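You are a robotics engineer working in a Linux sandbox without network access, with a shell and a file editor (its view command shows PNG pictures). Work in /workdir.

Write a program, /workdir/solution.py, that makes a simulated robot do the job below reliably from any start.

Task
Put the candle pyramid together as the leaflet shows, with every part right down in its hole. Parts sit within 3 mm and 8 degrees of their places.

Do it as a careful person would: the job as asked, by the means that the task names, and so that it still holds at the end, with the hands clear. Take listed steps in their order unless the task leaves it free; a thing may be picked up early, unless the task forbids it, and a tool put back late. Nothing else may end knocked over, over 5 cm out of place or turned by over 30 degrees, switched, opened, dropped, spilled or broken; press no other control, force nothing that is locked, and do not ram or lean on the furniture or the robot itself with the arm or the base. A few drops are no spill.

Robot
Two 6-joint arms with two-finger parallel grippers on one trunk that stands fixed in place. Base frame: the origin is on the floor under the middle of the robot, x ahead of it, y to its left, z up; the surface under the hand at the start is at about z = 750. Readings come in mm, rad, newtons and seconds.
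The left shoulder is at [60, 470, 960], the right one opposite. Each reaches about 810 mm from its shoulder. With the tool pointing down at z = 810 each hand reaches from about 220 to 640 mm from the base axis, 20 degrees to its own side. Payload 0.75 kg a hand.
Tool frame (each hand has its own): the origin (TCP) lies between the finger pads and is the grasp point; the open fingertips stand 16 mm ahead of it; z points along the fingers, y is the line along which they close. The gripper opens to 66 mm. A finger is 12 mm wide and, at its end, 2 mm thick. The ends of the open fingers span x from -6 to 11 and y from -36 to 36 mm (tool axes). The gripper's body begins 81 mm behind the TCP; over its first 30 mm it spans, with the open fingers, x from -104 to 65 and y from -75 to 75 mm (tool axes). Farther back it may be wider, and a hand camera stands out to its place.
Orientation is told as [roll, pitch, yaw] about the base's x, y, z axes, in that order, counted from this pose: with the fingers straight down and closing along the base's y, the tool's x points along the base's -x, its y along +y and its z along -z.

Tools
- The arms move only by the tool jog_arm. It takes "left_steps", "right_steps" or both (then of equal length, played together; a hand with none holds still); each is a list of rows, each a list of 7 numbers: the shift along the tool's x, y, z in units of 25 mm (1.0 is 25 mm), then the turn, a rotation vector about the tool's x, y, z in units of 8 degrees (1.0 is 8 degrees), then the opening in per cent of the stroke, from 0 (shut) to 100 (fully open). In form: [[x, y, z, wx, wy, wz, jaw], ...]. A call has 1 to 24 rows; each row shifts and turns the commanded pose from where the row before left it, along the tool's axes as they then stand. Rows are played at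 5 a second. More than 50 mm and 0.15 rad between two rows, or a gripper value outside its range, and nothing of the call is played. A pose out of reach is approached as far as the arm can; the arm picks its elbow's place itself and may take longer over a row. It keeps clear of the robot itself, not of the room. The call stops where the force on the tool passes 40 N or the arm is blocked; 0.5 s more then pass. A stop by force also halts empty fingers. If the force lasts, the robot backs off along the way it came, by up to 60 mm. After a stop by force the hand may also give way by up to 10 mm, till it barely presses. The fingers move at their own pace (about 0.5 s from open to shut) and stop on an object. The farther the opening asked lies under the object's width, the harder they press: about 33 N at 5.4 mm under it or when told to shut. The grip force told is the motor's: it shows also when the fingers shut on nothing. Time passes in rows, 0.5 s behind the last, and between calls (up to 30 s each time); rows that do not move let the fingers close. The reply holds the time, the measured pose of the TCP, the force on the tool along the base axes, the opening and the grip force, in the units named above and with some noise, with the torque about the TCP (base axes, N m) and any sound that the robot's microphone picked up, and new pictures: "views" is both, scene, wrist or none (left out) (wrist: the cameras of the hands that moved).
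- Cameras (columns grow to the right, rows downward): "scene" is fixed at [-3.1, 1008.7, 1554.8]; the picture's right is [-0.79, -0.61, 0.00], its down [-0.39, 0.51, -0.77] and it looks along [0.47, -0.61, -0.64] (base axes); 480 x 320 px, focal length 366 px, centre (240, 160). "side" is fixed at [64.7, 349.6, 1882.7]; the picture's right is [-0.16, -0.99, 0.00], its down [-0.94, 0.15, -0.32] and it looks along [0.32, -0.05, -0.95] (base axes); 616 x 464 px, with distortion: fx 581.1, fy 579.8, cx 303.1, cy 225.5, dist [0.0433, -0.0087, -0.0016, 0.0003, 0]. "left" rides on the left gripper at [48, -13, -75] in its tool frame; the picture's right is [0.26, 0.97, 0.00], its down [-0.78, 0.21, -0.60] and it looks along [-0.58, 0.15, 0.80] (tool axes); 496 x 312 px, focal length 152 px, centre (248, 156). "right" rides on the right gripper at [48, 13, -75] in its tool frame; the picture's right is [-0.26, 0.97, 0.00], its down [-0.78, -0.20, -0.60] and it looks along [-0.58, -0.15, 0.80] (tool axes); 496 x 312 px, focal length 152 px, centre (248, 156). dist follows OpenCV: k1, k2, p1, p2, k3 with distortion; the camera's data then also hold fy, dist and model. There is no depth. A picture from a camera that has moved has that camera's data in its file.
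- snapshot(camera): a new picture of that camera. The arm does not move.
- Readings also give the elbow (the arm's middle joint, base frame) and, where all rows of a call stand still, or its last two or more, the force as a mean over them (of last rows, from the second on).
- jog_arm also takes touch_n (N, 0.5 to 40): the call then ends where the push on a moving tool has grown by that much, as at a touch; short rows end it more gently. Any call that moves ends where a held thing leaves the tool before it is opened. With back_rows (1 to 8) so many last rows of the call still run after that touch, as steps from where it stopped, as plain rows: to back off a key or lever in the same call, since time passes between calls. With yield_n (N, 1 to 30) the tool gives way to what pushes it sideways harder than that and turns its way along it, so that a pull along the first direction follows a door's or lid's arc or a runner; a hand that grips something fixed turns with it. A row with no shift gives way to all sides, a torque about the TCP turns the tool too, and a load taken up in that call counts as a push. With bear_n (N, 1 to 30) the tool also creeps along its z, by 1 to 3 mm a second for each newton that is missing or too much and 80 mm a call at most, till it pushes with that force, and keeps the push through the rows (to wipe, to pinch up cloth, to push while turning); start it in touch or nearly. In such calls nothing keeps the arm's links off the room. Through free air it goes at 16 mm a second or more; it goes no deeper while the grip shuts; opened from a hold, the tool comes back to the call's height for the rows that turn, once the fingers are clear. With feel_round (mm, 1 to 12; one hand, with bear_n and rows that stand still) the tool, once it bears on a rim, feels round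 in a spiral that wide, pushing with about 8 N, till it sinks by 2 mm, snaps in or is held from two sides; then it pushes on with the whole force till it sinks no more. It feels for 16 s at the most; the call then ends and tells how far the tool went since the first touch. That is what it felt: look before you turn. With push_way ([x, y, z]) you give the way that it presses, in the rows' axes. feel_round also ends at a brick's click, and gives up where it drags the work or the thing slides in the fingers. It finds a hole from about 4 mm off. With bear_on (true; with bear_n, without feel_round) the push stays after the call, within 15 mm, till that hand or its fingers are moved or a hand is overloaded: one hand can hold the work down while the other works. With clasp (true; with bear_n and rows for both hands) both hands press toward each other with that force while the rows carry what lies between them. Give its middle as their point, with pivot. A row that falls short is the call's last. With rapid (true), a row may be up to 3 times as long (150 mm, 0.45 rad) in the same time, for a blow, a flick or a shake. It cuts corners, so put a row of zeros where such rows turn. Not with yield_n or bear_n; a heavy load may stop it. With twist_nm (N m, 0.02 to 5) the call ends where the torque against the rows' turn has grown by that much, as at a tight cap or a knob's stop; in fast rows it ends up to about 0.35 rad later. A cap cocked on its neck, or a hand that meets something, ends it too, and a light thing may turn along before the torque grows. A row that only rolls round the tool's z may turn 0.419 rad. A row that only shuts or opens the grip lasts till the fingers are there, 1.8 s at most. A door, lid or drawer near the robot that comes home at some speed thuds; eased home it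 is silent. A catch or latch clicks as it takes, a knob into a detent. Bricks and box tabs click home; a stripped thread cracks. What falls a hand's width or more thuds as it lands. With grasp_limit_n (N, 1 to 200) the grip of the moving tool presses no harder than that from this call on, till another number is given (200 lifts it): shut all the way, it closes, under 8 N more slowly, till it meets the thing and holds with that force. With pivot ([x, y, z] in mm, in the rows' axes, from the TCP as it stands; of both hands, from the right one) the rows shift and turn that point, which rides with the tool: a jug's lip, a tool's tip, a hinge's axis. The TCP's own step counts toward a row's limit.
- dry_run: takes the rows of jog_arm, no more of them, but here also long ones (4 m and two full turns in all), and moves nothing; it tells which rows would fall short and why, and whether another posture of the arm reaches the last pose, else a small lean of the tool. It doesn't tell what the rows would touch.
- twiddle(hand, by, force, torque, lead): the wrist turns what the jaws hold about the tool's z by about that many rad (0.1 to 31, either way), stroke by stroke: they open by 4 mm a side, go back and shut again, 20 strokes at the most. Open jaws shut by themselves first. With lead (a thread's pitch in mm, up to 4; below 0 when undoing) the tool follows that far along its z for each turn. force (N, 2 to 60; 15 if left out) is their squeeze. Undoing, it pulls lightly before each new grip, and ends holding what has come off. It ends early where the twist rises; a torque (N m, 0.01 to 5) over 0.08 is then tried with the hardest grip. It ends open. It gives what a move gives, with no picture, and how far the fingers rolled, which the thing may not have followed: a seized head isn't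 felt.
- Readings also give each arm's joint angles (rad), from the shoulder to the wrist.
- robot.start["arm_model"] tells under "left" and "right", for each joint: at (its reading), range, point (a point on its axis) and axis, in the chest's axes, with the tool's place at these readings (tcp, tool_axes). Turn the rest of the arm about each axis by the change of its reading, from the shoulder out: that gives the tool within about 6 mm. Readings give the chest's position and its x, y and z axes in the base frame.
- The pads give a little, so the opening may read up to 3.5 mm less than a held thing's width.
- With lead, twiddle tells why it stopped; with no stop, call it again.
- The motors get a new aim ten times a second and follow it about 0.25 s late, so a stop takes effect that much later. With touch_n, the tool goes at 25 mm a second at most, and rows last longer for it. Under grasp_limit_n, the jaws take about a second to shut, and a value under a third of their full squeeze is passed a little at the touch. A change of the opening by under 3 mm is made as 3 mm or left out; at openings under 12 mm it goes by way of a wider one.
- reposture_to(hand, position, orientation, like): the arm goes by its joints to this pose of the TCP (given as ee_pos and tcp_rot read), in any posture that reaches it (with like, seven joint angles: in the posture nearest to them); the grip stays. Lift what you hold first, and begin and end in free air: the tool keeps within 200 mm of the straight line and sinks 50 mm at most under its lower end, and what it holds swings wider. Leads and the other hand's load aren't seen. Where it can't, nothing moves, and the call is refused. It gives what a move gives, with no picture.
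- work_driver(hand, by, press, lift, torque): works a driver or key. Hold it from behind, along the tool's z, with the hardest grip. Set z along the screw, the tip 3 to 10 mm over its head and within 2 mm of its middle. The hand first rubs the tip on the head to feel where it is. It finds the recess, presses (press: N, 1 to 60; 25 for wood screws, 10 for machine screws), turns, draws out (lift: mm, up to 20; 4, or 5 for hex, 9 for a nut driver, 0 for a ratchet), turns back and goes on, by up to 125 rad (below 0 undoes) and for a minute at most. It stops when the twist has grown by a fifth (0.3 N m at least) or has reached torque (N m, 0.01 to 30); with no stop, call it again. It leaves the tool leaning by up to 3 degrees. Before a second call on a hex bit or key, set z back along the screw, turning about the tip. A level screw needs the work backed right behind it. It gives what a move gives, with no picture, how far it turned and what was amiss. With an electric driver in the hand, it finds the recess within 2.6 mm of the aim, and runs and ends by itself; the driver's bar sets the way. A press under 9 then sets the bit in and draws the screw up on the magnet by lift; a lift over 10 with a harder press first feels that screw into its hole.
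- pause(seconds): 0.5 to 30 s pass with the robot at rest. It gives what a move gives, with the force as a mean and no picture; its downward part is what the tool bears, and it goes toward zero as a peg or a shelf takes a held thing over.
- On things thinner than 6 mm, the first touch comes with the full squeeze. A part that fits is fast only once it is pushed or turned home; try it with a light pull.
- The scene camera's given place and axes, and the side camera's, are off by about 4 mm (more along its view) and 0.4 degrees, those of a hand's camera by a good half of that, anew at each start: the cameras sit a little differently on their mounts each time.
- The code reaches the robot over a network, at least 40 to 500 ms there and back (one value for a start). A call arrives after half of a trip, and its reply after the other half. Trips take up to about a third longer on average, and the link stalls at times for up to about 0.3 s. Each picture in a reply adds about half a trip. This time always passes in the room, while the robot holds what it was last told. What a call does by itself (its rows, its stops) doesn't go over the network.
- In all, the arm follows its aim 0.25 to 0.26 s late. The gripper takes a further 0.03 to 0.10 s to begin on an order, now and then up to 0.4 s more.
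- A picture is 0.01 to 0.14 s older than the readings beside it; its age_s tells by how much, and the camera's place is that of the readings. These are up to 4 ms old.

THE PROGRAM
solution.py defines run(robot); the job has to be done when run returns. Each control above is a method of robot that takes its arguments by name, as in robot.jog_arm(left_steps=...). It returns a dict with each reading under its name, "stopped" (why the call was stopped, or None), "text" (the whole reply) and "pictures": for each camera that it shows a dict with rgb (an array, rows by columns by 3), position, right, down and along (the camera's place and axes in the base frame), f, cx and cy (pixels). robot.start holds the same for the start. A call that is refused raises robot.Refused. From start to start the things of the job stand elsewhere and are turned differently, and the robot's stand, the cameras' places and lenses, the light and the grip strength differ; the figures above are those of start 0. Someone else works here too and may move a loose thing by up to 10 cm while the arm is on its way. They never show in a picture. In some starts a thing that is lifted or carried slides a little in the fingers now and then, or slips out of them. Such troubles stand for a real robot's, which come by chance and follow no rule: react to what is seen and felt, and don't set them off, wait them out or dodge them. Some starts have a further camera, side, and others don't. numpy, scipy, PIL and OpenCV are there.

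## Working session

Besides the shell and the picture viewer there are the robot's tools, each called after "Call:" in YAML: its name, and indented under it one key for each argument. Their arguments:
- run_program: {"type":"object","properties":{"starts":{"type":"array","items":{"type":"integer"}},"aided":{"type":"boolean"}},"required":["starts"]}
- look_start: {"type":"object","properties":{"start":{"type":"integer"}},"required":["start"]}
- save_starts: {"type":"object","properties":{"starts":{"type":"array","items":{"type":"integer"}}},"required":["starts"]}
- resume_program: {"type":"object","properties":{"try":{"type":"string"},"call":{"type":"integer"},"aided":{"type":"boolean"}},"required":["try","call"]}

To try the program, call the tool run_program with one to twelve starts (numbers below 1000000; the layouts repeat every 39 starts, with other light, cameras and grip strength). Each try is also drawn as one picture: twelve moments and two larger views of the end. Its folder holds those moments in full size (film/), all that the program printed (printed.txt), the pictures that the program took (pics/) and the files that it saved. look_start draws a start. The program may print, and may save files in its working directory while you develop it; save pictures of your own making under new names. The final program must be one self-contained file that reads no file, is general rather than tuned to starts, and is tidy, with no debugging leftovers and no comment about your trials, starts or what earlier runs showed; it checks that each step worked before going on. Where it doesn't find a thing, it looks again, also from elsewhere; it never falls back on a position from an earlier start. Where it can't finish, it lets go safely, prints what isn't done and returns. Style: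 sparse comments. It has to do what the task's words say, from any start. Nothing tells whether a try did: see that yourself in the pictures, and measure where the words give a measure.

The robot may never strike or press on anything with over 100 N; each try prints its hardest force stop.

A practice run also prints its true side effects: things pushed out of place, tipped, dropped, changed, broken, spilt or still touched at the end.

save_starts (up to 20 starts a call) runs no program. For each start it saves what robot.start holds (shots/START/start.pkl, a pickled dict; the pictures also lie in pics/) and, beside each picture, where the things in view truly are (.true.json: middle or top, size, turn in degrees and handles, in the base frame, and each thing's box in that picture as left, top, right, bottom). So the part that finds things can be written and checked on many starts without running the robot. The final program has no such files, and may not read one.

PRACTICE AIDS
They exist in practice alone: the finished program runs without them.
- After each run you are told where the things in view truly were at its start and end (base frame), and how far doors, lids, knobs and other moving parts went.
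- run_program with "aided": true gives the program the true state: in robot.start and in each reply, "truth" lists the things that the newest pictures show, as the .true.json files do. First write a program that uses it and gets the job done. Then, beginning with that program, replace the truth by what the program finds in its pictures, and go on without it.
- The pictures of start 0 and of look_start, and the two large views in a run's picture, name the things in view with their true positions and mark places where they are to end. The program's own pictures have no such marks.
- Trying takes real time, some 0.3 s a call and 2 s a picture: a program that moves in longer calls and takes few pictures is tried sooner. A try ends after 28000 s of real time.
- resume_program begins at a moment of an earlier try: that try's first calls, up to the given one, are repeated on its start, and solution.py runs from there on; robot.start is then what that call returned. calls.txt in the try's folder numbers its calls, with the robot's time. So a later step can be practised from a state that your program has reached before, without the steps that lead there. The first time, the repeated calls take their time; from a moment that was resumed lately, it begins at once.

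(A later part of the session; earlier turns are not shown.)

```bash
cd /workdir && cat src/c_vision.py src/b_parts.py
```

```text
# ---------------------------------------------------------------- seeing

# Material, mean of (log R/G, log B/G, log brightness) against the mat's, Cholesky factor of the spread; in hundredths.
COLOURS = np.array([
    (MAT, 7, 1, -66, 10, 0, 7, -7, -8, 30),
    (MAT, 0, 1, 6, 7, 2, 4, 3, 2, 22),
    (TABLE, 92, -45, 7, 11, -6, 11, -2, -7, 37),
    (TABLE, 73, -44, 66, 11, -4, 7, 0, -1, 21),
    (RACK, 86, -23, -121, 12, -4, 12, 12, 6, 38),
    (RACK, 95, -26, -30, 8, -4, 8, -1, 2, 24),
    (BOARD, 132, -65, -13, 11, -4, 12, 0, 4, 18),
    (BOARD, 117, -43, -81, 20, -15, 15, -27, 20, 47),
    (BRASS, 113, -106, -101, 16, 6, 30, -11, -14, 24),
    (BRASS, 98, -98, -30, 13, -11, 26, -19, 12, 30),
    (CREAM, 43, 22, 128, 6, -1, 6, 1, -8, 20),
    (CREAM, 48, -6, 110, 7, -5, 11, 0, 9, 24),
    (CREAM, 59, -25, 64, 9, -6, 8, -21, 15, 35),
    (WHITE, 37, 36, 138, 6, -1, 5, -1, 3, 24),
    (WHITE, 49, 20, 106, 9, 0, 10, -1, 30, 32),
    (RED, 235, 6, -113, 25, 7, 12, 10, -11, 27),
    (RED, 246, 12, -67, 28, 4, 7, -9, 0, 24),
    (RED, 242, 12, -21, 29, -2, 6, -4, 3, 15),
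    (GREEN, -45, -64, -122, 21, 16, 15, -2, -6, 44),
    (GREEN, -58, -66, -44, 25, 22, 7, 22, 5, 34),
    (BLACK, 47, 20, -147, 6, -2, 7, -2, 3, 38),
    (BLACK, 54, 8, -3, 25, -23, 25, -44, 0, 76),
    (STEEL, 45, 0, -30, 12, -5, 18, 0, 0, 70),
], float)
RNG = np.random.default_rng(0)


class Node:
    """A pose relative to a parent, with the shape that stands there."""

    def __init__(self, T, parent=None, shape=None):
        self.T, self.parent, self.shape = T, parent, shape

    def world(self):
        return self.T if self.parent is None else self.parent.world() @ self.T

    def rides_on(self, node):
        return self is node or (self.parent is not None and self.parent.rides_on(node))


def spread(shift, turn):
    return np.diag(np.r_[np.broadcast_to(shift, 3), np.broadcast_to(turn, 3) * DEG] ** 2.0)


def sliding(shift, turn):
    return spread((shift, shift, 0.01), (0.01, 0.01, turn))


def mat_colour(rgb):
    r, g, b = rgb.reshape(-1, 3).T.astype(float)
    green = (g > 1.1 * r) & (g > 1.15 * b) & (g < 1.9 * r) & (g < 1.9 * b) & (g > 35)
    return np.median(rgb.reshape(-1, 3)[green], 0) if green.sum() > 1500 else None


def materials(rgb, mat):
    """For each pixel, how well it matches each material (0 to 255)."""
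    rgb = cv2.GaussianBlur(rgb.astype(np.float32), (0, 0), 0.5)
    log = (np.log((rgb + 12) / (340 - rgb)) - np.log((mat + 12) / (340 - mat))).astype(np.float32)
    mix = np.array([[1, -1, 0], [0, -1, 1], [1 / 3, 1 / 3, 1 / 3]])
    like = np.zeros((OTHER + 1, *rgb.shape[:2]), np.float32)
    for row in COLOURS:
        L = np.zeros((3, 3))
        L[np.tril_indices(3)] = row[4:] * 0.013
        d = cv2.transform(log, np.linalg.solve(L, np.c_[mix, -row[1:4] / 100]))
        t = 1 / (1 + cv2.transform(d * d, np.ones((1, 3)) / 6))
        like[int(row[0])] += (t * t) ** 2 * np.float32(np.linalg.det(L) ** -0.5)
    like[OTHER] = 0.15
    return (np.sqrt(like / like.sum(0)) * 255).astype(np.uint8)


class View:
    """One picture, the node of its camera and the nodes of the things that stood there."""

    def __init__(self, picture, camera, mat, bodies, hand=None):
        self.rgb, self.camera, self.bodies, self.hand = picture['rgb'], camera, bodies, hand
        self.f = np.array([picture['f'], picture.get('fy', picture['f'])])
        self.c = np.array([picture['cx'], picture['cy']]) - 0.5
        if picture.get('dist') is not None:
            lens = np.array([[self.f[0], 0, self.c[0]], [0, self.f[1], self.c[1]], [0, 0, 1]])
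            self.rgb = cv2.undistort(self.rgb, lens, np.array(picture['dist'], float))
        self.size = np.array(self.rgb.shape[1::-1]) - (0, 12 if hand else 0)
        self.match = materials(self.rgb, mat)

    def eye(self):
        return self.camera.world()[:3, 3]

    def project(self, P):
        Q = apply(inv(self.camera.world()), P)
        return Q[..., :2] / np.maximum(Q[..., 2:], 1e-3) * self.f + self.c, Q[..., 2]

    def inside(self, uv, border=3):
        return ((uv > border) & (uv < self.size - 1 - border)).all(-1)

    def rays(self, uv):
        return unit(np.c_[(uv - self.c) / self.f, np.ones(len(uv))]) @ self.camera.world()[:3, :3].T

    def cast(self, uv, without=()):
        bodies = [b for b in self.bodies if b not in without]
        depth, colour, which = cast([(b.shape, b.world()) for b in bodies], self.eye(), self.rays(uv))
        return depth, colour, np.array([self.bodies.index(b) for b in bodies] + [-1])[which]

    def lookup(self, colour, uv):
        u, v = (np.clip(np.rint(uv[..., k]), 0, self.size[k] - 1).astype(int) for k in (0, 1))
        return self.match[colour, v, u] * np.float32(1 / 255)


class Edges:
    """Points on the outlines of some bodies that a view should show, with the materials on both sides."""

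    def __init__(self, view, targets, spacing=2.0):
        self.view, eye = view, view.eye()
        found = [np.zeros((0, 11))]
        for body in targets:
            if body in view.bodies:
                T = body.world()
                P, tangent, out, step, mark, usable = body.shape.outline(apply(inv(T), eye))
                W = apply(T, P)
                uv, depth = view.project(W)
                k = np.nonzero(usable & (depth > 10) & view.inside(uv))[0]
                along, across = (view.project(W[k] + 0.1 * d[k] @ T[:3, :3].T)[0] - uv[k] for d in (tangent, out))
                n = unit(along[:, ::-1] * (1, -1))
                n *= np.sign(dot(n, across))[:, None]
                length = np.linalg.norm(along, axis=1) * 10 * step[k]
                rows = np.c_[W[k], uv[k], n, mark[k], depth[k], np.full(len(k), view.bodies.index(body)), length]
                found.append(rows[k * 0.618034 % 1 < length / spacing])
        rows = np.vstack(found)
        n, mark = len(rows), rows[:, 7] >= 0
        depth, colour, which = view.cast(np.vstack([rows[:, 3:5] - 0.3 * rows[:, 5:7], rows[:, 3:5] + 0.9 * rows[:, 5:7]]))
        far = np.linalg.norm(rows[:, :3] - eye, axis=1)
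        seen = (which[:n] == rows[:, 9]) & (np.abs(depth[:n] - far) < 6 + 0.06 * far)
        seen &= mark | ((depth[n:] > far - 1) & (colour[n:] != colour[:n]))
        self.inner, self.outer = np.where(mark, rows[:, 7], colour[:n]).astype(int)[seen], colour[n:][seen]
        rows = rows[seen]
        self.W, self.uv, self.normal, self.depth = rows[:, :3], rows[:, 3:5], rows[:, 5:7], rows[:, 8]
        self.body = rows[:, 9].astype(int)

    def rates(self, node, way):
        """Pixels that each point moves along `way` per nudge of a node."""
        view = self.view
        g = np.c_[way * view.f, -dot(way, self.uv - view.c)] / self.depth[:, None] @ view.camera.world()[:3, :3].T
        frame = np.eye(3) if node.parent is None else node.parent.world()[:3, :3]
        sign = np.array([b.rides_on(node) for b in view.bodies], float)[self.body] - view.camera.rides_on(node)
        return np.c_[g @ frame, cross(self.W - node.world()[:3, 3], g) @ frame] * sign[:, None]

    def search(self, reach):
        """Offset of the best fitting edge along each normal, and its quality from 0 to 1."""
        s = np.arange(-reach - 3, reach + 3.1, 0.5)
        uv = (self.uv[:, None] + self.normal[:, None] * s[:, None]).astype(np.float32)
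        rgb = cv2.remap(self.view.rgb, uv[..., 0], uv[..., 1], cv2.INTER_CUBIC, borderMode=cv2.BORDER_REPLICATE)
        step = rgb[:, 2:].astype(np.float32) - rgb[:, :-2]
        sharp = np.linalg.norm(step, axis=2)
        a, b = self.view.lookup(self.inner[:, None], uv), self.view.lookup(self.outer[:, None], uv)
        a, b = a / (a + b + 0.15), b / (a + b + 0.15)
        a[(self.inner == HOLE) | (self.inner == STEEL)] = 0.6
        b = np.where((self.outer == OTHER)[:, None], 0.8 - 0.8 * a, b)
        i = np.arange(6, len(s) - 6)
        within, beyond = (a[:, i - 2] + a[:, i - 4]) / 2, (b[:, i + 3] + b[:, i + 5]) / 2
        peak = (sharp[:, i - 1] >= sharp[:, i - 2]) & (sharp[:, i - 1] > sharp[:, i])
        peak &= (self.inner != HOLE)[:, None] | (step[:, i - 1].sum(2) > 0)
        quality = peak * np.minimum(1.6 * within, 1) * np.minimum(0.25 + 1.3 * beyond, 1)
        quality *= np.clip((sharp[:, i - 1] - 3) / (sharp[:, i - 1] + 8) * 1.3, 0, 1)
        best, n = (quality * np.exp(-0.7 * (s[i] / reach) ** 2)).argmax(1), np.arange(len(a))
        lo, mid, hi = (sharp[n, i[best] - 1 + d] for d in (-1, 0, 1))
        return s[i[best]] + np.clip(0.25 * (lo - hi) / np.minimum(lo - 2 * mid + hi, -1e-6), -0.5, 0.5), quality[n, best]


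ROUGH, FINE = ((10, 5), (7, 3), (5, 2)), ((4, 1.5), (3, 1.0), (2, 0.6), (2, 0.5))


def fit(views, targets, priors, stages=FINE):
    """Moves the nodes in priors (node: mean, covariance) till the targets' outlines lie on the pictures' edges.

    Outlines may swell a little, in pixels and in mm, so that a part's thickness isn't taken for its distance."""
    nodes = list(priors)
    for reach, scale in stages:
        H, b = np.eye(6 * len(nodes) + 2) / 0.4 ** 2, np.zeros(6 * len(nodes) + 2)
        for k, (mean, cov) in enumerate(priors.values()):
            part = slice(6 * k, 6 * k + 6)
            H[part, part] = np.linalg.inv(cov)
            b[part] = H[part, part] @ gap(mean, nodes[k].T)
        rows = [np.zeros((0, len(b) + 2))]
        for view in views:
            e = Edges(view, targets)
            if len(e.uv):
                rates = [e.rates(node, e.normal) for node in nodes]
                rows.append(np.column_stack([*e.search(reach), *rates, np.ones(len(e.uv)), view.f[0] / e.depth]))
        rows = np.vstack(rows)
        r, quality, J, x = rows[:, 0], rows[:, 1], rows[:, 2:], np.zeros(len(b))
        for _ in range(3):
            w = quality / (1 + ((r - J @ x) / scale) ** 2) ** 2 / max(scale, 0.8) ** 2
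            total = H + J.T @ (J * w[:, None])
            x = np.linalg.solve(total, b + J.T @ (w * r))
        for node, d in zip(nodes, x[:-2].reshape(-1, 6)):
            node.T = nudge(node.T, d)
    cov = np.linalg.inv(total)
    return {node: cov[6 * k:6 * k + 6, 6 * k:6 * k + 6] for k, node in enumerate(nodes)}


def support(views, targets):
    """Share of the targets' outline that the pictures bear out, and the number of points tried."""
    good = count = 0
    for view in views:
        e = Edges(view, targets)
        if len(e.uv):
            r, quality = e.search(2)
            good += (np.minimum(quality * 2.5, 1) / (1 + (r / 0.9) ** 4)).sum()
            count += len(r)
    return good / (count + 3), count


def align(views, targets, node, cov, tries=500):
    """Coarse search for a node's pose by the materials on both sides of the outlines."""
    sets = []
    for view in views:
        e = Edges(view, targets, 4.0)
        k = RNG.permutation(len(e.uv))[:max(60, 300 // len(views))]
        if len(k):
            J = np.stack([e.rates(node, np.broadcast_to(way, e.uv.shape)) for way in np.eye(2)], 1)
            sets.append((view, e.uv[k], e.normal[k], J[k], e.inner[k], e.outer[k]))
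    best, root = np.zeros(6), np.linalg.cholesky(cov)
    for scale in (1.3, 1.0, 0.6, 0.35, 0.2, 0.1):
        x = best + RNG.normal(size=(tries, 6)) * RNG.uniform(0.3, scale + 0.3, (tries, 1)) * scale @ root.T
        x[0] = best
        score = -0.5 * (np.linalg.solve(root, x.T) ** 2).sum(0)
        for view, uv, normal, J, inner, outer in sets:
            at = uv + np.einsum('nij,tj->tni', J, x)
            margin = normal * (1.2 + 1.5 * scale)
            a, b = view.lookup(inner, at - margin), view.lookup(outer, at + margin)
            b = np.where(outer == OTHER, 1 - view.lookup(inner, at + margin), b)
            score += np.where(view.inside(at, 0), np.minimum(a + 0.1, 0.8) * np.minimum(b + 0.2, 0.8), 0.15).sum(1)
        best = x[score.argmax()]
    node.T = nudge(node.T, best)


# ---------------------------------------------------------------- the kit (mm; origin under the middle of the base)

BOARD_TOP, POST_AT, CUP_AT, PEG_AT, SLOT_AT = 19.8, 48.0, 83.1, 34.0, 22.1
MAT_X, MAT_Y = (-234.4, 112.7), (-458.0, 416.6)
QUARTERS = np.arange(4) * math.pi / 2


def kit_shape():
    s = Shape(4.0).box(MAT, MAT_X, MAT_Y, (-2, 0))
    racks = [(-45.5, 169.8, 144.5, 15.1, 19.8), (-45.7, -245, 144.5, 15, 15.9), (64.5, -175.1, 19.9, 19.9, 29.8),
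             (-170.2, -135.2, 20.1, 20.1, 19.6), (-193, 15.2, 12.6, 35.2, 8.1)]
    racks += [(-185 + 89.5 * i, 262.6, 12, 21.9, 14.8) for i in range(2)]
    racks += [(-185 + 84.7 * i, -322.8, 12, 21.9, 14.8) for i in range(4)]
    for x, y, a, b, h in racks:
        s.box(RACK, (x - a, x + a), (y - b, y + b), (0, h))
    return s.done()


def base_shape():
    s = Shape(3.0).prism(BOARD, polygon(110.2, 8, math.pi / 8), 0, BOARD_TOP)
    for a in QUARTERS:
        cup = apply(spin(a), (CUP_AT, 0, 0))
        s.hole(apply(spin(a), (POST_AT, POST_AT, BOARD_TOP)), 5.0)
        s.lathe(BRASS, [(14.9, BOARD_TOP), (14.9, 23), (9.9, 23), (9.9, 33.9)], cup).hole(cup + 33.9 * Z, 7.2)
    return s.lathe(BRASS, [(11.1, BOARD_TOP), (11.1, 25.1)]).hole((0, 0, 25.1), 3.0).done()


def post_shape():
    return Shape().lathe(CREAM, [
        (4, 0), (5, 3), (5, 15), (9.1, 15), (9.1, 28.5), (6, 33), (9.2, 38), (7.6, 42.5), (7.5, 97), (9.2, 100),
        (6, 105.5), (9.1, 110), (9.1, 124), (4.1, 124), (4.1, 135.5), (1.5, 142.5)]).done()


def candle_shape():
    return Shape().lathe(RED, [(5.1, 0), (6.9, 4), (6.9, 65.2), (2.1, 70.3)]).done()


def fir_shape():
    s = Shape().lathe(CREAM, [(3, 0), (4, 2), (4, 8)]).lathe(BOARD, [(11.2, 8), (11.2, 11.8), (3.8, 11.8), (3.8, 16.6)])
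    return s.lathe(GREEN, [(13.2, 16.6), (13.2, 25), (10.8, 27), (10.8, 37.7), (7.7, 40), (7.7, 51.7), (2.6, 54),
                           (0.5, 64.5)]).done()


def snowman_shape():
    s = Shape().lathe(WHITE, [(3, 0), (4, 2), (4, 8), (9.6, 8), (13.6, 14.2), (13.6, 23.7), (8.7, 32.4), (10.4, 36.8),
                              (10.4, 43.3), (7, 48)])
    return s.lathe(BLACK, [(10.6, 48), (10.6, 49.6), (7.2, 49.6), (7.2, 62.4)]).done()


def disc_shape():
    s = Shape(3.0).lathe(STEEL, [(1, 0), (2.6, 5), (2.6, 19)]).lathe(WHITE, [(50.8, 19), (50.8, 27.3)])
    s.lathe(CREAM, [(7.9, 27.3), (7.9, 49)]).hole((0, 0, 49), 3.1)
    return s.hole((PEG_AT, 0, 27.3), 3.8).hole((-PEG_AT, 0, 27.3), 3.8).done()


def cross_shape():
    s = Shape()
    end = [(67.8 + 12.2 * math.cos(a), 12.2 * math.sin(a)) for a in np.linspace(-1, 1, 9) * math.pi / 2]
    for a in (1, 3):
        s.prism(RED, end + [(-x, y) for x, y in end], 0, 10.5, spin(a * math.pi / 4))
    s.lathe(RED, [(24, 0), (24, 10.5)]).hole((0, 0, 10.5), 3.3)
    for a in QUARTERS:
        s.hole(apply(spin(a), (POST_AT, POST_AT, 10.5)), 4.1)
    return s.done()


def hub_shape():
    s = Shape().lathe(STEEL, [(1, 0), (2.6, 5), (2.6, 104)])
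    s.lathe(CREAM, [(9.4, 104), (9.4, 128.2), (34.1, 128.2), (34.1, 146.2)])
    s.lathe(RED, [(7.1, 146.2), (7.1, 166), (2.6, 173)])
    for k in range(6):
        s.slot((SLOT_AT - 7.1, SLOT_AT + 7.1), (-2.1, 2.1), 146.2, spin(k * math.pi / 3))
    return s.done()


def vane_shape():
    s = Shape().box(CREAM, (-7.1, 44), (-2.1, 2.1), (0, 12.6)).box(CREAM, (-7.1, 7.1), (-2.1, 2.1), (-15, 0))
    edge = [(36, 11), (92, 22.3), (98, 20.8), (102.5, 16), (104, 8)]
    return s.prism(CREAM, edge + [(x, -y) for x, y in edge], -1.4, 1.4, pose((0, 0, 6.3), rot(X * 29 * DEG))).done()


PAD = np.array([2.5, 0, 10])


def tool(heading, tilt=0.0):
    """Fingers down, then tipped by `tilt` toward `heading`; the camera is on the near side."""
    return rot(Z * heading) @ rot(-Y * tilt) @ np.diag([-1.0, 1, -1])


class Grasp:
    """The tool's pose on a part, the part's width there and how little that hold is liked."""

    def __init__(self, at, heading, tilt, width, cost, short=0):
        self.T = pose(at, tool(heading, tilt * DEG)) @ pose(-PAD - short * Z)
        self.width, self.cost = width, cost + short / 4


def round_grasps(*places, best=20):
    return [Grasp((0, 0, h), 0, tilt, width, cost + abs(tilt - best) / 30 + 1.5 * (tilt < 0), short)
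            for h, width, cost, steepest, flattest in places for tilt in (-15, -5, 5, 15, *range(-140, 141, 10))
            for short in (0, 3.5) if steepest <= abs(tilt) <= flattest and (not short or abs(tilt) >= 40)]


class Kind:
    """A sort of part. Its origin is the tip that goes into a hole; `folds` is its symmetry, 0 if it is round."""

    def __init__(self, name, shape, count, folds, key, rests, holders, grasps):
        self.name, self.shape, self.count, self.folds, self.key = name, shape, count, folds, np.array(key, float)
        self.rests, self.holders, self.grasps = [rot(np.array(r) * DEG) for r in rests], holders, grasps
        self.points = shape.surface(4.0)[0]
        skin, colours = shape.surface(2.0)
        pick = np.random.default_rng(0).permutation(len(skin))[:170]
        self.skin, self.colours = skin[pick], colours[pick]
        self.normals = unit(np.stack([shape.distance(self.skin + d) - shape.distance(self.skin - d)
                                      for d in 0.4 * np.eye(3)], 1))
        self.colour = np.bincount(colours).argmax()
        self.lying = next((R for R in self.rests if abs(R[2, 2]) < 0.25), None)

    def look_alikes(self, T):
        """This pose, and those that a rough look may take for it."""
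        if self is CROSS and T[2, 2] < 0:
            return [T @ spin(math.pi, X, (0, 0, 5.25))]
        if self in (POST, CANDLE) and abs(T[2, 2]) < 0.7:
            return [T, T @ spin(math.pi, X, self.shape.middle)]
        if self is VANE:
            return [T, T @ spin(math.pi, X, (0, 0, 6.3))]
        return [T]

    def spins(self):
        return np.arange(self.folds or 36) * 2 * math.pi / (self.folds or 36)


def tipped(*angles):
    return [(0, a, 0) for a in angles]


RACK_X = (-165, -85, -5, 75)
DISC = Kind('snow disc', disc_shape(), 1, 0, (0, 0, 25), tipped(0, 21, 35), [(pose((-170.2, -135, 0)), 19)],
            round_grasps((40, 15.8, 0, 0, 50), best=10))
FIR = Kind('fir', fir_shape(), 1, 0, (0, 0, 30), tipped(0, 101), [(pose((-192.8, 15.2 + y, -0.6)), 8) for y in (22, -22)],
           round_grasps((35.5, 21.6, 0, 0, 100), (48.5, 15.4, 0.3, 0, 100), (22, 26.4, 1, 50, 110)))
SNOWMAN = Kind('snowman', snowman_shape(), 1, 0, (0, 0, 22), tipped(0, 95), FIR.holders,
               round_grasps((44, 20.8, 0, 0, 40), (58.5, 14.4, 0.4, 0, 90), (20, 27.2, 1, 40, 110)))
POST = Kind('post', post_shape(), 4, 0, (0, 0, 70), tipped(0, 90), [(pose((x, 170, 4.6)), 15) for x in RACK_X],
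            round_grasps((118, 18.2, 0, 0, 90), (75, 15, 0.6, 20, 110), (52, 15, 1.2, 70, 110)))
CROSS = Kind('cross frame', cross_shape(), 1, 4, (0, 0, 8), tipped(0), [], [
    Grasp(rot(Z * a) @ (r, 0, 10.5), a + heading, tilt, width, cost + abs(tilt - 5) / 30)
    for a, r, width, cost in ((0, 0, 48, 0), (math.pi / 4, 38, 24.4, 0.8)) for heading in (0, math.pi)[:1 + (r > 0)]
    for tilt in range(-20, 51, 10)])
CANDLE = Kind('candle', candle_shape(), 4, 0, (0, 0, 40), tipped(0, 90), [(pose((x, -245, 0)), 16) for x in RACK_X],
              round_grasps((59, 13.8, 0, 0, 110), (65, 13.8, 0.6, 0, 100), (42, 13.8, 0.5, 20, 110), (20, 13.8, 1, 70, 110)))
HUB = Kind('hub shaft', hub_shape(), 1, 0, (0, 0, 137), tipped(0, 78, 90, 139), [(pose((64.5, -175.1, -0.5)), 30)],
           round_grasps((159, 14.2, 0, 0, 70), (112, 18.8, 1.5, 90, 140), best=25))
VANE = Kind('vane', vane_shape(), 6, 1, (72, 0, 6), [(roll, 0, 0) for roll in (0, -29, -70, 70, 151, 180)],
            [(pose((x, y, 16.2), rot(Z * math.copysign(math.pi / 2, y)) @ rot(Y * 3.5 * DEG)), 13.6)
             for x, y in [(-185.3 + 89.6 * i, 255) for i in range(2)] + [(-185 + 84.7 * i, -315.2) for i in range(4)]],
            [Grasp((min(x, 23 - min(tilt * math.cos(heading), 0) ** 2 / 380), 0, 10.5), heading, tilt, 4.2,
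                   cost + abs(tilt - 10) / 30 + (tilt < 0))
             for x, cost in ((10, 0), (23, 0.4)) for heading in (0, math.pi) for tilt in range(-50, 61, 10)])
VANE.lying = rot(Y * 10.5 * DEG) @ rot(X * -25 * DEG)
FINIAL = [Grasp((0, 0, h), 0, tilt, 14.2, abs(tilt - 15) / 30 + (h - 160) / 8)
          for h in (160, 164, 167, 169) for tilt in range(-10, 51, 10)]
KINDS = DISC, CROSS, HUB, VANE, POST, SNOWMAN, FIR, CANDLE
```

```bash
cd /workdir && cat src/h_plan.py src/e_cell.py
```

```text
# ---------------------------------------------------------------- choosing grasps

def awkwardness(arm, q):
    near_limit = np.maximum(0.25 - np.minimum(q - arm.low, arm.high - q), 0).sum()
    return 6 * near_limit + 0.35 * abs(q[3]) + 0.12 * abs(q[5]) + 3 * max(0.75 - q[2], 0) + 2 * max(0.5 - q[4], 0)


def bad_memories(cell, hand):
    return sum(1.5 for T in cell.failed if norm(hand[:3, 3] - T[:3, 3]) < 12 and norm(gap(hand, T)[3:]) < 18 * DEG)


class Stance:
    """How an arm takes or leaves a part: the grasp, the part's pose, the opening and the clear way in and out."""

    def __init__(self, site, grasp, T, opening, way, cost):
        self.arm, self.rise = site.arm, site.rise
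        self.grasp, self.T, self.opening, self.way, self.cost = grasp, T, opening, way, cost


def clearance(cell, part, T, within=10.0, ignore=()):
    """The least distance of a part at this pose from the kit and the other parts."""
    P = apply(T, part.kind.points)
    bodies = [(b.shape, b.world()) for b in (*cell.fixtures, cell.room)]
    bodies += [(p.kind.shape, p.world()) for p in cell.parts if p is not part and p not in ignore]
    return min(shape.distance(apply(inv(U), P), within).min() for shape, U in bodies)


class Site:
    """A pose of a part, with the stances that an arm has there.

    `rise` is how far the part is lifted out or lowered in, and `aimed` tells that its tip has to be in view."""

    def __init__(self, cell, arm, part, T, rise=10.0, spins=None, ignore=()):
        self.cell, self.arm, self.part, self.T = cell, arm, part, T
        self.spins, self.ignore = part.kind.spins() if spins is None else spins, [part, *ignore]
        clear = (h for h in np.arange(rise, 160, 6) if clearance(cell, part, shifted(T, Z * h), ignore=ignore) > 6)
        self.rise = rise and next(clear, 160)
        self.sweeps, self.reached, self.best, self.aimed = {}, {}, {}, False

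    def sweep(self, width, with_part):
        if (width, with_part) not in self.sweeps:
            extra = [(self.part.kind.shape, self.T)] if with_part else []
            self.sweeps[width, with_part] = Sweep(self.cell, self.arm, width, None, self.ignore, extra, alone=True)
        return self.sweeps[width, with_part]

    def reachable(self, grasp):
        if grasp not in self.reached:
            arm, found = self.arm, []
            tip = inv(grasp.T @ arm.mount)[:3, 3]
            blind = self.aimed * min(max(math.atan2(abs(tip[1]), tip[2]) / DEG - 42, 0) / 10, 2.5) ** 2
            for a in self.spins:
                q = arm.ik(self.T @ spin(a) @ grasp.T)
                if q is not None and (q > arm.low).all() and (q < arm.high).all():
                    found.append((blind + awkwardness(arm, q) + bad_memories(self.cell, self.T @ spin(a) @ grasp.T), a))
            self.reached[grasp] = sorted(found)
        return self.reached[grasp]

    def bound(self, grasp):
        found = self.reachable(grasp)
        return found[0][0] if found else math.inf

    def stance(self, grasp):
        if grasp not in self.best:
            best = None
            for cost, a in self.reachable(grasp):
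                if best and cost >= best.cost:
                    break
                found = self.check(grasp, self.T @ spin(a), cost)
                if found and (best is None or found.cost < best.cost):
                    best = found
            self.best[grasp] = best
        return self.best[grasp]

    def room(self, sweep, hand, moves, enough):
        """The least room of the hand at these shifts of its pose; negative where the arm doesn't reach."""
        for move in (moves[-1], *moves[:-1]):
            T = shifted(hand, move)
            q = self.arm.solve(T)
            reached = q is not None and q[2] > 0.5 and np.minimum(q - self.arm.low, self.arm.high - q).min() > 0.02
            enough = sweep.room(q, T, enough) if reached else -9.0
            if enough < 0:
                break
        return enough

    def check(self, grasp, T, cost):
        hand = T @ grasp.T
        lifts = np.outer(np.linspace(0, self.rise, 2 + int(self.rise / 15)), Z)
        held = self.room(self.sweep(grasp.width, False), hand, lifts, 6.0)
        best = None
        for spare, extra in ((20, 0), (13, 0.4), (8, 1)) if held >= 0 else ():
            opening = min(grasp.width + spare, 66)
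            for way in (-hand[:3, 2], unit(Z - hand[:3, 2]), Z):
                room = self.room(self.sweep(opening, True), hand, np.outer((0, 0.25, 0.6, 1), way * BACK_OFF), held)
                if room >= 0:
                    total = cost + extra + 3 * (1 - room / 6) ** 2
                    if best is None or total < best.cost:
                        best = Stance(self, grasp, T, opening, way, total)
                    if room >= 2:
                        return best
        return best


def transfer(source, target, limit=math.inf):
    """The cheapest grasp that works at both sites: its cost and the two stances."""
    best = None
    bounds = [(g.cost + source.bound(g) + target.bound(g), k) for k, g in enumerate(source.part.kind.grasps)]
    for bound, k in sorted(bounds):
        if bound >= limit:
            break
        grasp = source.part.kind.grasps[k]
        take = source.stance(grasp)
        leave = take and target.stance(grasp)
        if leave and grasp.cost + take.cost + leave.cost < limit:
            limit = grasp.cost + take.cost + leave.cost
            best = limit, take, leave
    return best


def seats_of(cell, kind):
    """Where parts of this kind belong."""
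    home = {part.kind: part.node for part in cell.parts if part.seat}
    if kind in (FIR, SNOWMAN):
        return [Seat(pose((x, 0, 19.3)), [8], home[DISC], True) for x in (PEG_AT, -PEG_AT) if DISC in home]
    if kind is VANE:
        return [Seat(spin(k * math.pi / 3) @ pose((SLOT_AT, 0, 146.2)), [15], home[HUB], True)
                for k in range(6) if HUB in home]
    at, gates = {DISC: ((0, 0, 6.7), [18.4]), POST: ((POST_AT, POST_AT, 4.8), [15]), CROSS: ((0, 0, 129.3), [18]),
                 CANDLE: ((CUP_AT, 0, 21.5), [12.4]), HUB: ((0, 0, 38.7), [101.1, 17])}[kind]
    return [Seat(pose(apply(spin(a), at)), gates, cell.base, True) for a in QUARTERS[:kind.count]]


def vacant(cell, part, seats):
    others = [p.world()[:3, 3] for p in cell.parts if p is not part]
    return [seat for seat in seats if all(norm(seat.world()[:3, 3] - at) > 12 for at in others)]


def in_the_way(cell, kind, seat):
    """The loose parts that lie in a seat or over it."""
    P = np.vstack([apply(seat.world(), kind.points) + Z * h for h in (0, 12, 24)])
    return [p for p in cell.parts if not p.seat and p.kind.shape.distance(apply(inv(p.world()), P), 2.0).min() < 1]


def in_holder(part):
    """The pose of the holder in which a part stands, or None."""
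    T = part.node.T
    return next((U for U, _ in part.kind.holders
                 if norm(T[:3, 3] - U[:3, 3]) < 5 and angle(T[:3, 2], U[:3, 2]) < 8 * DEG), None)


def holders_of(cell, part):
    seats = [Seat(spin(1, rotvec(swing(T[:3, 2], Z)), apply(T, -8 * Z)) @ T, [depth], cell.kit)
             for T, depth in part.kind.holders if norm(gap(T, part.node.T)[:3]) > 5]
    return [seat for seat in vacant(cell, part, seats)
            if clearance(cell, part, shifted(seat.world(), Z * (seat.gates[0] + 8))) > 4]


def spots_of(cell, part, R, most):
    """Free places on the mat to lay a part at, tipped by R; those that suit both arms come first."""
    kind, found = part.kind, []
    height = 1 - (kind.points @ R[2]).min()
    for x, y, turn in itertools.product(range(-200, 50, 40), range(-400, 400, 40), range(0, 360, 30)):
        Q = rot(Z * turn * DEG) @ R
        T = pose((x, y, height) - Q @ kind.key * (1, 1, 0), Q)
        P = apply(T, kind.points[::6]) * (1, 1, 0)
        if P[:, 0].min() > MAT_X[0] + 10 and KIT.distance(P + 13 * Z, 13.0).min() > 12.5:
            far = [norm(apply(cell.kit.T @ T, (0, 0, 0)) - arm.shoulder) for arm in cell.arms]
            found.append((max(far) + RNG.uniform(0, 60), len(found), Seat(T, [], cell.kit)))
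    free = (seat for _, _, seat in sorted(found) if clearance(cell, part, shifted(seat.world(), Z * 20), 20.0) > 18)
    return list(itertools.islice(free, most))


def site_at(cell, arm, part, seat):
    rise = (seat.gates[0] if seat.gates else 0) + HOVER - seat.drop
    turning = [p for p in cell.parts if seat.turn and p.node.parent is seat.on]
    site = Site(cell, arm, part, shifted(seat.world(), Z * seat.drop), rise, None if seat.gates else [0.0], turning)
    site.aimed = bool(seat.gates)
    return site


class Move:
    """A part's way from where it is to a seat, in one grasp."""

    def __init__(self, part, seat, cost, take, leave):
        self.part, self.seat, self.cost, self.take, self.leave = part, seat, cost, take, leave
        self.fair = cost < (9.0 if seat.final else 11.5)


class Planner:
    """Finds the next move, by way of a holder or the mat where no single grasp will do."""

    GOOD, RELAY = 4.5, 1.5

    def __init__(self, cell):
        self.cell, self.sites = cell, {}

    def site(self, arm, part, seat):
        if (arm, part, seat) not in self.sites:
            self.sites[arm, part, seat] = (site_at(self.cell, arm, part, seat) if seat else
                                           Site(self.cell, arm, part, part.world()))
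        return self.sites[arm, part, seat]

    def direct(self, part, seat, limit=math.inf, source=None):
        best = None
        for arm, extra in zip(self.cell.arms, (seat.cost, seat.cost + 0.5)):
            found = transfer(self.site(arm, part, source), self.site(arm, part, seat), limit - extra)
            if found:
                limit = found[0] + extra
                best = Move(part, seat, limit, *found[1:])
        return best

    def relayed(self, part, seats, stops, limit):
        best = None
        for stop in stops:
            first = self.direct(part, stop, limit - self.RELAY)
            for seat in seats if first else ():
                second = self.direct(part, seat, limit - self.RELAY - first.cost, stop)
                if second:
                    limit = first.cost + self.RELAY + second.cost
                    best = Move(part, stop, limit, first.take, first.leave)
            if limit < 2 * self.GOOD - 1:
                break
        return best

    def plan(self, parts, seats):
        """The first move toward bringing one of the parts to one of the seats."""
        best = None
        for part, seat in itertools.product(parts, seats):
            best = self.direct(part, seat, best.cost if best else math.inf) or best
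        for part in parts if not best or best.cost > self.GOOD else ():
            best = self.relayed(part, seats, holders_of(self.cell, part), best.cost if best else math.inf) or best
        return best

    def detour(self, parts, seats, limit):
        """A first move by way of the mat; from there it may take a holder as well to get to a seat."""
        for part in parts:
            if part.kind.lying is not None and part.moves < 4:
                spots = spots_of(self.cell, part, part.kind.lying, 150)
                best = self.relayed(part, seats, spots, limit)
                if not best and limit == math.inf and in_holder(part) is None:
                    best = self.relayed(part, holders_of(self.cell, part), spots, limit)
                if best:
                    return best
        return None


# ---------------------------------------------------------------- the robot in its room

MAT_HEIGHT = 762.0
KIT, BASE = kit_shape(), base_shape()
ROOM = Shape().box(TABLE, (-265, 135), (-560, 520), (-40, -12), edges=False).box(
    OTHER, (0, 6), (-232, 197), (-10, 300), pose((127, 0, -2), rot(Y * 22 * DEG)), edges=False).done()

STAND = Shape().box(OTHER, (-250, 172), (-620, 620), (-260, -126), edges=False).lathe(
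    OTHER, [(85, -126), (85, 30)], (60, 470, 0)).lathe(OTHER, [(85, -126), (85, 30)], (60, -470, 0)).done()


class Trouble(Exception):
    pass


class Lost(Trouble):
    """A part isn't where it was believed to be."""

    def __init__(self, part):
        super().__init__('the %s is not where it was' % part.kind.name)
        self.part = part


class Part:
    """A part that lies loose on the kit, hangs in an arm's hand or sits in its seat."""

    def __init__(self, kind, T, cov, on):
        self.kind, self.node, self.tries, self.moves = kind, Node(None, None, kind.shape), 0, 0
        self.rest(T, cov, on)

    def world(self):
        return self.node.world() if self.arm is None else self.arm.hand() @ self.node.T

    def rest(self, T, cov, on, seat=None):
        self.node.T, self.node.parent = inv(on.world()) @ T, on
        self.cov, self.arm, self.seat = cov, None, seat

    def hang(self, arm, T, cov):
        self.node.T, self.node.parent = T, arm.node
        self.cov, self.arm, self.seat = cov, arm, None


class Seat:
    """A place for a part on the kit or on another part.

    `gates` are the heights over it where the part meets a rim, `drop` is the height at which it is let go, and
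    `turn` is how far the hub has to be turned first to bring a slot here."""

    def __init__(self, T, gates, on, final=False, drop=0.0, turn=0.0):
        self.T, self.gates, self.on, self.final, self.drop, self.turn = T, gates, on, final, drop, turn
        self.cost = drop / 3 + (1 + abs(turn) * 0.8 if turn else 0)

    def world(self):
        return self.on.world() @ self.T


class Cell:
    def __init__(self, robot):
        self.robot, self.parts, self.hazards, self.failed, self.mats = robot, [], [], [], {}
        self.left, self.right = self.arms = Arm(robot, 'left'), Arm(robot, 'right')
        self.kit, self.room = Node(np.eye(4), None, KIT), Node(np.eye(4), None, ROOM)
        self.base = Node(np.eye(4), self.kit, BASE)
        self.fixtures = [self.kit, self.base]
        self.stand = Node(pose(robot.start['chest position']), None, STAND)
        self.fixed = {name: Node(camera_pose(p)) for name, p in robot.start['pictures'].items()
                      if name not in ('left', 'right')}

    def other(self, arm):
        return self.right if arm is self.left else self.left

    def held(self, arm):
        return next((part for part in self.parts if part.arm is arm), None)

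    def riders(self, part):
        return [p for p in self.parts if p.node.parent is part.node]

    def forget(self, part):
        for rider in self.riders(part):
            rider.rest(rider.world(), rider.cov, self.kit)
        self.parts = [p for p in self.parts if p is not part]

    def call(self, name, **arguments):
        try:
            reply = getattr(self.robot, name)(**arguments)
        except self.robot.Refused as error:
            self.left.in_step = self.right.in_step = False
            raise Trouble('refused: %s' % error)
        if 'left_ee_pos' in reply:
            for arm in self.arms:
                arm.read(reply)
        return reply

    def play(self, arm, aims, **options):
        """Sends a row for each aim, given as joint angles. Tells whether all were played."""
        rows, T, ahead = [], arm.fk(arm.aim), list(aims)
        while ahead:
            step = inv(T) @ arm.fk(ahead[0])
            shift, turn = step[:3, 3], rotvec(step[:3, :3])
            if norm(shift) > 48 or norm(turn) > 0.14 or np.abs(ahead[0] - arm.aim).max() > 0.15:
                ahead.insert(0, (arm.aim + ahead[0]) / 2)
            else:
                rows.append([*(shift / 25).tolist(), *(turn / (8 * DEG)).tolist(), arm.opening])
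                T, arm.aim = arm.fk(ahead[0]), ahead.pop(0)
        for k in range(0, len(rows), 24):
            reply = self.call('jog_arm', **{arm.side + '_steps': rows[k:k + 24]}, **options)
            arm.in_step = not reply['stopped'] and 'out of reach' not in reply['text']
            if self.held(arm) and arm.width < 1.2:
                raise Lost(self.held(arm))
            if not arm.in_step:
                return False
        return True

    def resync(self, arm):
        """Sets the commanded pose, which is unknown at first and after a stop, to where the arm rests."""
        aim = arm.q - arm.lags(arm.q).mean(0)
        T = arm.fk(aim)
        R = T[:3, :3] @ np.diag([-1.0, 1, -1])
        turn = [math.atan2(R[2, 1], R[2, 2]), -math.asin(R[2, 0]), math.atan2(R[1, 0], R[0, 0])]
        self.call('reposture_to', hand=arm.side, position=T[:3, 3].tolist(), orientation=turn,
                  like=np.insert(aim * arm.signs, 2, 0).tolist())
        arm.aim, arm.in_step = aim, True

    def follow(self, arm, path, **options):
        """Takes the joints through these readings, leading each by its friction, and leaves them slack there."""
        if not arm.in_step:
            self.resync(arm)
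        aims, last, way = [], arm.q, np.zeros(6)
        for q in path:
            moving = np.abs(q - last) > 0.05 * DEG
            way, last = np.where(moving, np.sign(q - last), way), np.where(moving, q, last)
            down, up = arm.lags(q)
            aims.append(q - (down + up) / 2 + way * (down - up) / 2)
        far = np.abs(path[-1] - arm.q) > 1.5 * DEG
        done = self.play(arm, aims + [aims[-1], path[-1] - (down + up) / 2], **options)
        if done and np.abs(arm.q - path[-1]).max() < 1.2 * DEG:
            arm.lag += 0.15 * np.array([way < 0, way > 0]) * far * (arm.q - path[-1])
            arm.lag = np.clip(arm.lag, LAG - LAG_RANGE, LAG + LAG_RANGE)
        return done

    def settle(self, arm, goal, tolerance, point, loose=np.zeros(3)):
        """Frees the sticking joints with short kicks till a point on the tool is in place; `loose` matters less."""
        J, extra = arm.jacobian(goal, point), np.zeros(6)
        J = np.vstack([(np.eye(3) - 0.75 * np.outer(loose, loose)) @ J[:3], 35 * J[3:]])
        for _ in range(8):
            miss = goal - arm.q
            if norm(J[:3] @ miss) < tolerance and norm(J[3:] @ miss) < max(tolerance / 2, 0.4):
                return
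            best = min((np.array(c, bool) for c in itertools.product((0, 1), repeat=6) if 0 < sum(c) <= 5),
                       key=lambda c: self._remainder(J, miss, c)[1] ** 2 + 0.07 * c.sum() + ((J * c * 0.06 * DEG) ** 2).sum())
            step = self._remainder(J, miss, best)[0]
            down, up = arm.lags(arm.q)
            rest, way = arm.q - (down + up) / 2, np.sign(step)
            kick, before = way * ((down - up) / 2 + extra) + step, arm.q
            if not self.play(arm, [rest + kick, rest + kick, rest + step]):
                raise Trouble('the %s arm is held up' % arm.side)
            extra = np.where(best, np.where((arm.q - before) * way < 0.3 * np.abs(step), extra + 0.08 * DEG, 0), extra)

    @staticmethod
    def _remainder(J, miss, chosen):
        step = np.zeros(6)
        A = J[:, chosen]
        step[chosen] = np.linalg.solve(A.T @ A + 100 * np.eye(chosen.sum()), A.T @ J @ miss)
        return step, norm(J @ (miss - step))

    def grip(self, arm, width, **options):
        arm.opening = float(np.clip(width / 0.66, 0, 100))
        self.call('jog_arm', **{arm.side + '_steps': [[0] * 6 + [arm.opening]] * 3}, **options)

    def mat(self, name, picture):
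        if name not in self.mats:
            colour = mat_colour(picture['rgb'])
            if colour is None:
                return next(iter(self.mats.values()), np.array([85.0, 115, 85]))
            self.mats[name] = colour
        return self.mats[name]

    def calibrate(self):
        """Finds how each hand camera sits, from its view of the fingers at several openings."""
        cameras, views = [Node(arm.mount, Node(np.eye(4))) for arm in self.arms], ([], [])
        for opening in (22, 55, 100):
            rows = [[0] * 6 + [opening]] * 4
            pictures = self.call('jog_arm', left_steps=rows, right_steps=rows, views='wrist')['pictures']
            for arm, camera, seen in zip(self.arms, cameras, views):
                picture, fingers = pictures[arm.side], finger_nodes(camera.parent, arm.width)
                seen.append(View(picture, camera, self.mat(arm.side, picture), fingers, camera.parent))
        for arm, camera, seen in zip(self.arms, cameras, views):
            fingers = [b for view in seen for b in view.bodies]
            align(seen, fingers, camera, spread(2.5, 0.1))
            fit(seen, fingers, {camera: (arm.mount, spread(2.5, 0.12))}, ROUGH[1:] + FINE)
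            arm.mount = camera.T

    def stage(self):
        """Fresh nodes for the hands as they stand, and all that a camera may see."""
        bodies = [*self.fixtures, self.room, self.stand]
        for arm in self.arms:
            arm.node = Node(arm.hand())
            bodies += finger_nodes(arm.node, arm.width) + [Node(T, None, LINK) for T in arm.links()]
            arm.body = Node(np.eye(4), arm.node, PALM)
            bodies.append(arm.body)
        for part in self.parts:
            if part.arm:
                part.node.parent = part.arm.node
        return bodies + [part.node for part in self.parts]

    def dress(self, views):
        """Brings earlier views up to date with the parts that are known now."""
        shapes = [kind.shape for kind in KINDS]
        for view in views:
            view.bodies = [b for b in view.bodies if b.shape not in shapes] + [p.node for p in self.parts if not p.arm]
        return views

    def search_kit(self, views):
        """Matches the kit's plan against the fixed cameras' pictures, laid flat on the table."""
        cell, half = 5.0, 110
        x, y = np.mgrid[-400:1400:cell, -900:1300:cell]
        floor = np.stack([x, y, np.full(x.shape, MAT_HEIGHT)], -1)
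        green, brown = np.zeros((2, *x.shape), np.float32)
        for view in views:
            uv, depth = view.project(floor)
            seen = view.inside(uv) & (depth > 0)
            mat, wood = view.lookup(MAT, uv), np.maximum(view.lookup(RACK, uv), view.lookup(BOARD, uv))
            green += seen * (mat - 0.7 * view.lookup(TABLE, uv))
            brown += seen * wood
        u, v = np.mgrid[-half:half + 1, -half:half + 1] * cell
        eye = np.array([0, 0, 2e4])
        rays = unit(np.stack([u, v, 0 * u], -1).reshape(-1, 3) - eye)
        plan = cast([(KIT, np.eye(4)), (BASE, self.base.T)], eye, rays)[1].reshape(u.shape)
        rim = cv2.dilate((plan != OTHER).astype(np.uint8), np.ones((13, 13))) & (plan == OTHER)
        plans = (plan == MAT) - 2.0 * rim, 3.0 * ((plan == RACK) | (plan == BOARD))
        best = -np.inf
        for turn in range(0, 360, 3):
            warp = cv2.getRotationMatrix2D((half, half), turn, 1)
            score = sum(cv2.matchTemplate(seen, cv2.warpAffine(p.astype(np.float32), warp, p.shape), cv2.TM_CCORR)
                        for seen, p in zip((green, brown), plans))
            if score.max() > best:
                best, (i, j) = score.max(), np.unravel_index(score.argmax(), score.shape)
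                self.kit.T = pose(floor[i + half, j + half], rot(Z * turn * DEG))

    def find_kit(self):
        views = self.overview()
        self.search_kit(views)
        align(views, self.fixtures, self.kit, sliding(10, 2))
        priors = {self.kit: (self.kit.T, sliding(10, 2)), **{v.camera: (v.camera.T, spread(5, 0.5)) for v in views}}
        fit(views, self.fixtures, priors, ROUGH + FINE)
        self.room.T = self.kit.T
        return support(views, self.fixtures)[0] > 0.4

    def follow_kit(self, views):
        """Finds the kit again after it has been shifted."""
        align(views, self.fixtures, self.kit, sliding(6, 3))
        fit(views, self.fixtures, {self.kit: (self.kit.T, sliding(6, 3))}, ROUGH + FINE)

    def search_base(self, views):
        """Tries places all over the mat for the pyramid's base, which stands loose on it."""
        before, found = self.base.T, []
        places = np.array(list(itertools.product(range(-130, 131, 5), range(-130, 131, 5), [0])))
        rings = [(BOARD, np.c_[polygon(75, 20) + polygon(95, 28), np.full(48, BOARD_TOP)]),
                 (MAT, np.c_[polygon(122, 32), np.zeros(32)])]
        score = sum(view.lookup(colour, view.project(apply(self.kit.T, places[:, None] + ring))[0]).sum(1)
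                    for view in views for colour, ring in rings)
        for turn in range(-45, 45, 10):
            self.base.T = pose(places[score.argmax()], rot(Z * turn * DEG) @ before[:3, :3])
            fit(views, [self.base], {self.base: (self.base.T, sliding(6, 6))}, ROUGH[2:] + FINE)
            found.append((support(views, [self.base])[0], turn, self.base.T))
        self.base.T = max(found)[2]

    def check_kit(self):
        """Tells whether the kit and the base still stand where they did, and finds them if not."""
        views, same = self.overview(), True
        for node, searches in ((self.kit, (self.search_kit, self.follow_kit)), (self.base, (self.search_base,))):
            before, score = node.T, support(views, [node])[0]
            for search in searches:
                search(views)
            if support(views, [node])[0] < max(score + 0.15, 0.45):
                node.T = before
            else:
                same = False
                for arm in self.arms:
                    arm.lose_bearings()
        return same

    def overview(self):
        pictures = {name: self.call('snapshot', camera=name)['pictures'][name] for name in self.fixed}
        bodies = self.stage()
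        return [View(p, self.fixed[name], self.mat(name, p), list(bodies)) for name, p in pictures.items()]

    def look(self, arm, pressed=False):
        """Takes the hand's picture and finds where the hand truly is against the kit; a pressed hand teaches nothing."""
        picture = self.call('snapshot', camera=arm.side)['pictures'][arm.side]
        bodies = [body for body in self.stage() if body is not arm.body]
        view = View(picture, Node(arm.mount, arm.node), self.mat(arm.side, picture), bodies, arm.node)
        mean, cov = arm.belief()
        cov = cov + pressed * spread(2, 0.6)
        vague, base, tried = np.trace(cov[3:, 3:]) > (1.2 * DEG) ** 2, self.base.T, []
        for handicap, astray, pushed in ((0, 0, False), (0.02, 1, False), (0.08, 0, True), (0.04, 4, False)):
            arm.node.T, self.base.T = mean, base
            drift = sliding(8, 4) if pushed else sliding(0.4 + 0.4 * pressed, 0.2)
            if vague or astray:
                align([view], self.fixtures, arm.node, cov + spread(5, 0.7) * astray, 900)
            if pushed:
                fit([view], [self.kit], {arm.node: (mean, cov)}, ROUGH[2:] + FINE[:2])
                align([view], [self.base], self.base, drift)
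            found = fit([view], self.fixtures, {arm.node: (mean, cov), self.base: (base, drift)}, ROUGH[1:] + FINE)
            score, count = support([view], self.fixtures)
            tried.append((score - handicap, handicap, score, count, arm.node.T, self.base.T, found[arm.node]))
            if all(good > 0.58 or n < 25 for good, n in (support([view], [node]) for node in self.fixtures)):
                break
        view.score, count, T, self.base.T, doubt = max(tried)[2:]
        view.sure = view.score > 0.55 and count > 28
        arm.node.T, self.base.T = (T, self.base.T) if view.sure else (mean, base)
        if view.sure and not pressed:
            arm.learn(T, doubt)
        return view
```

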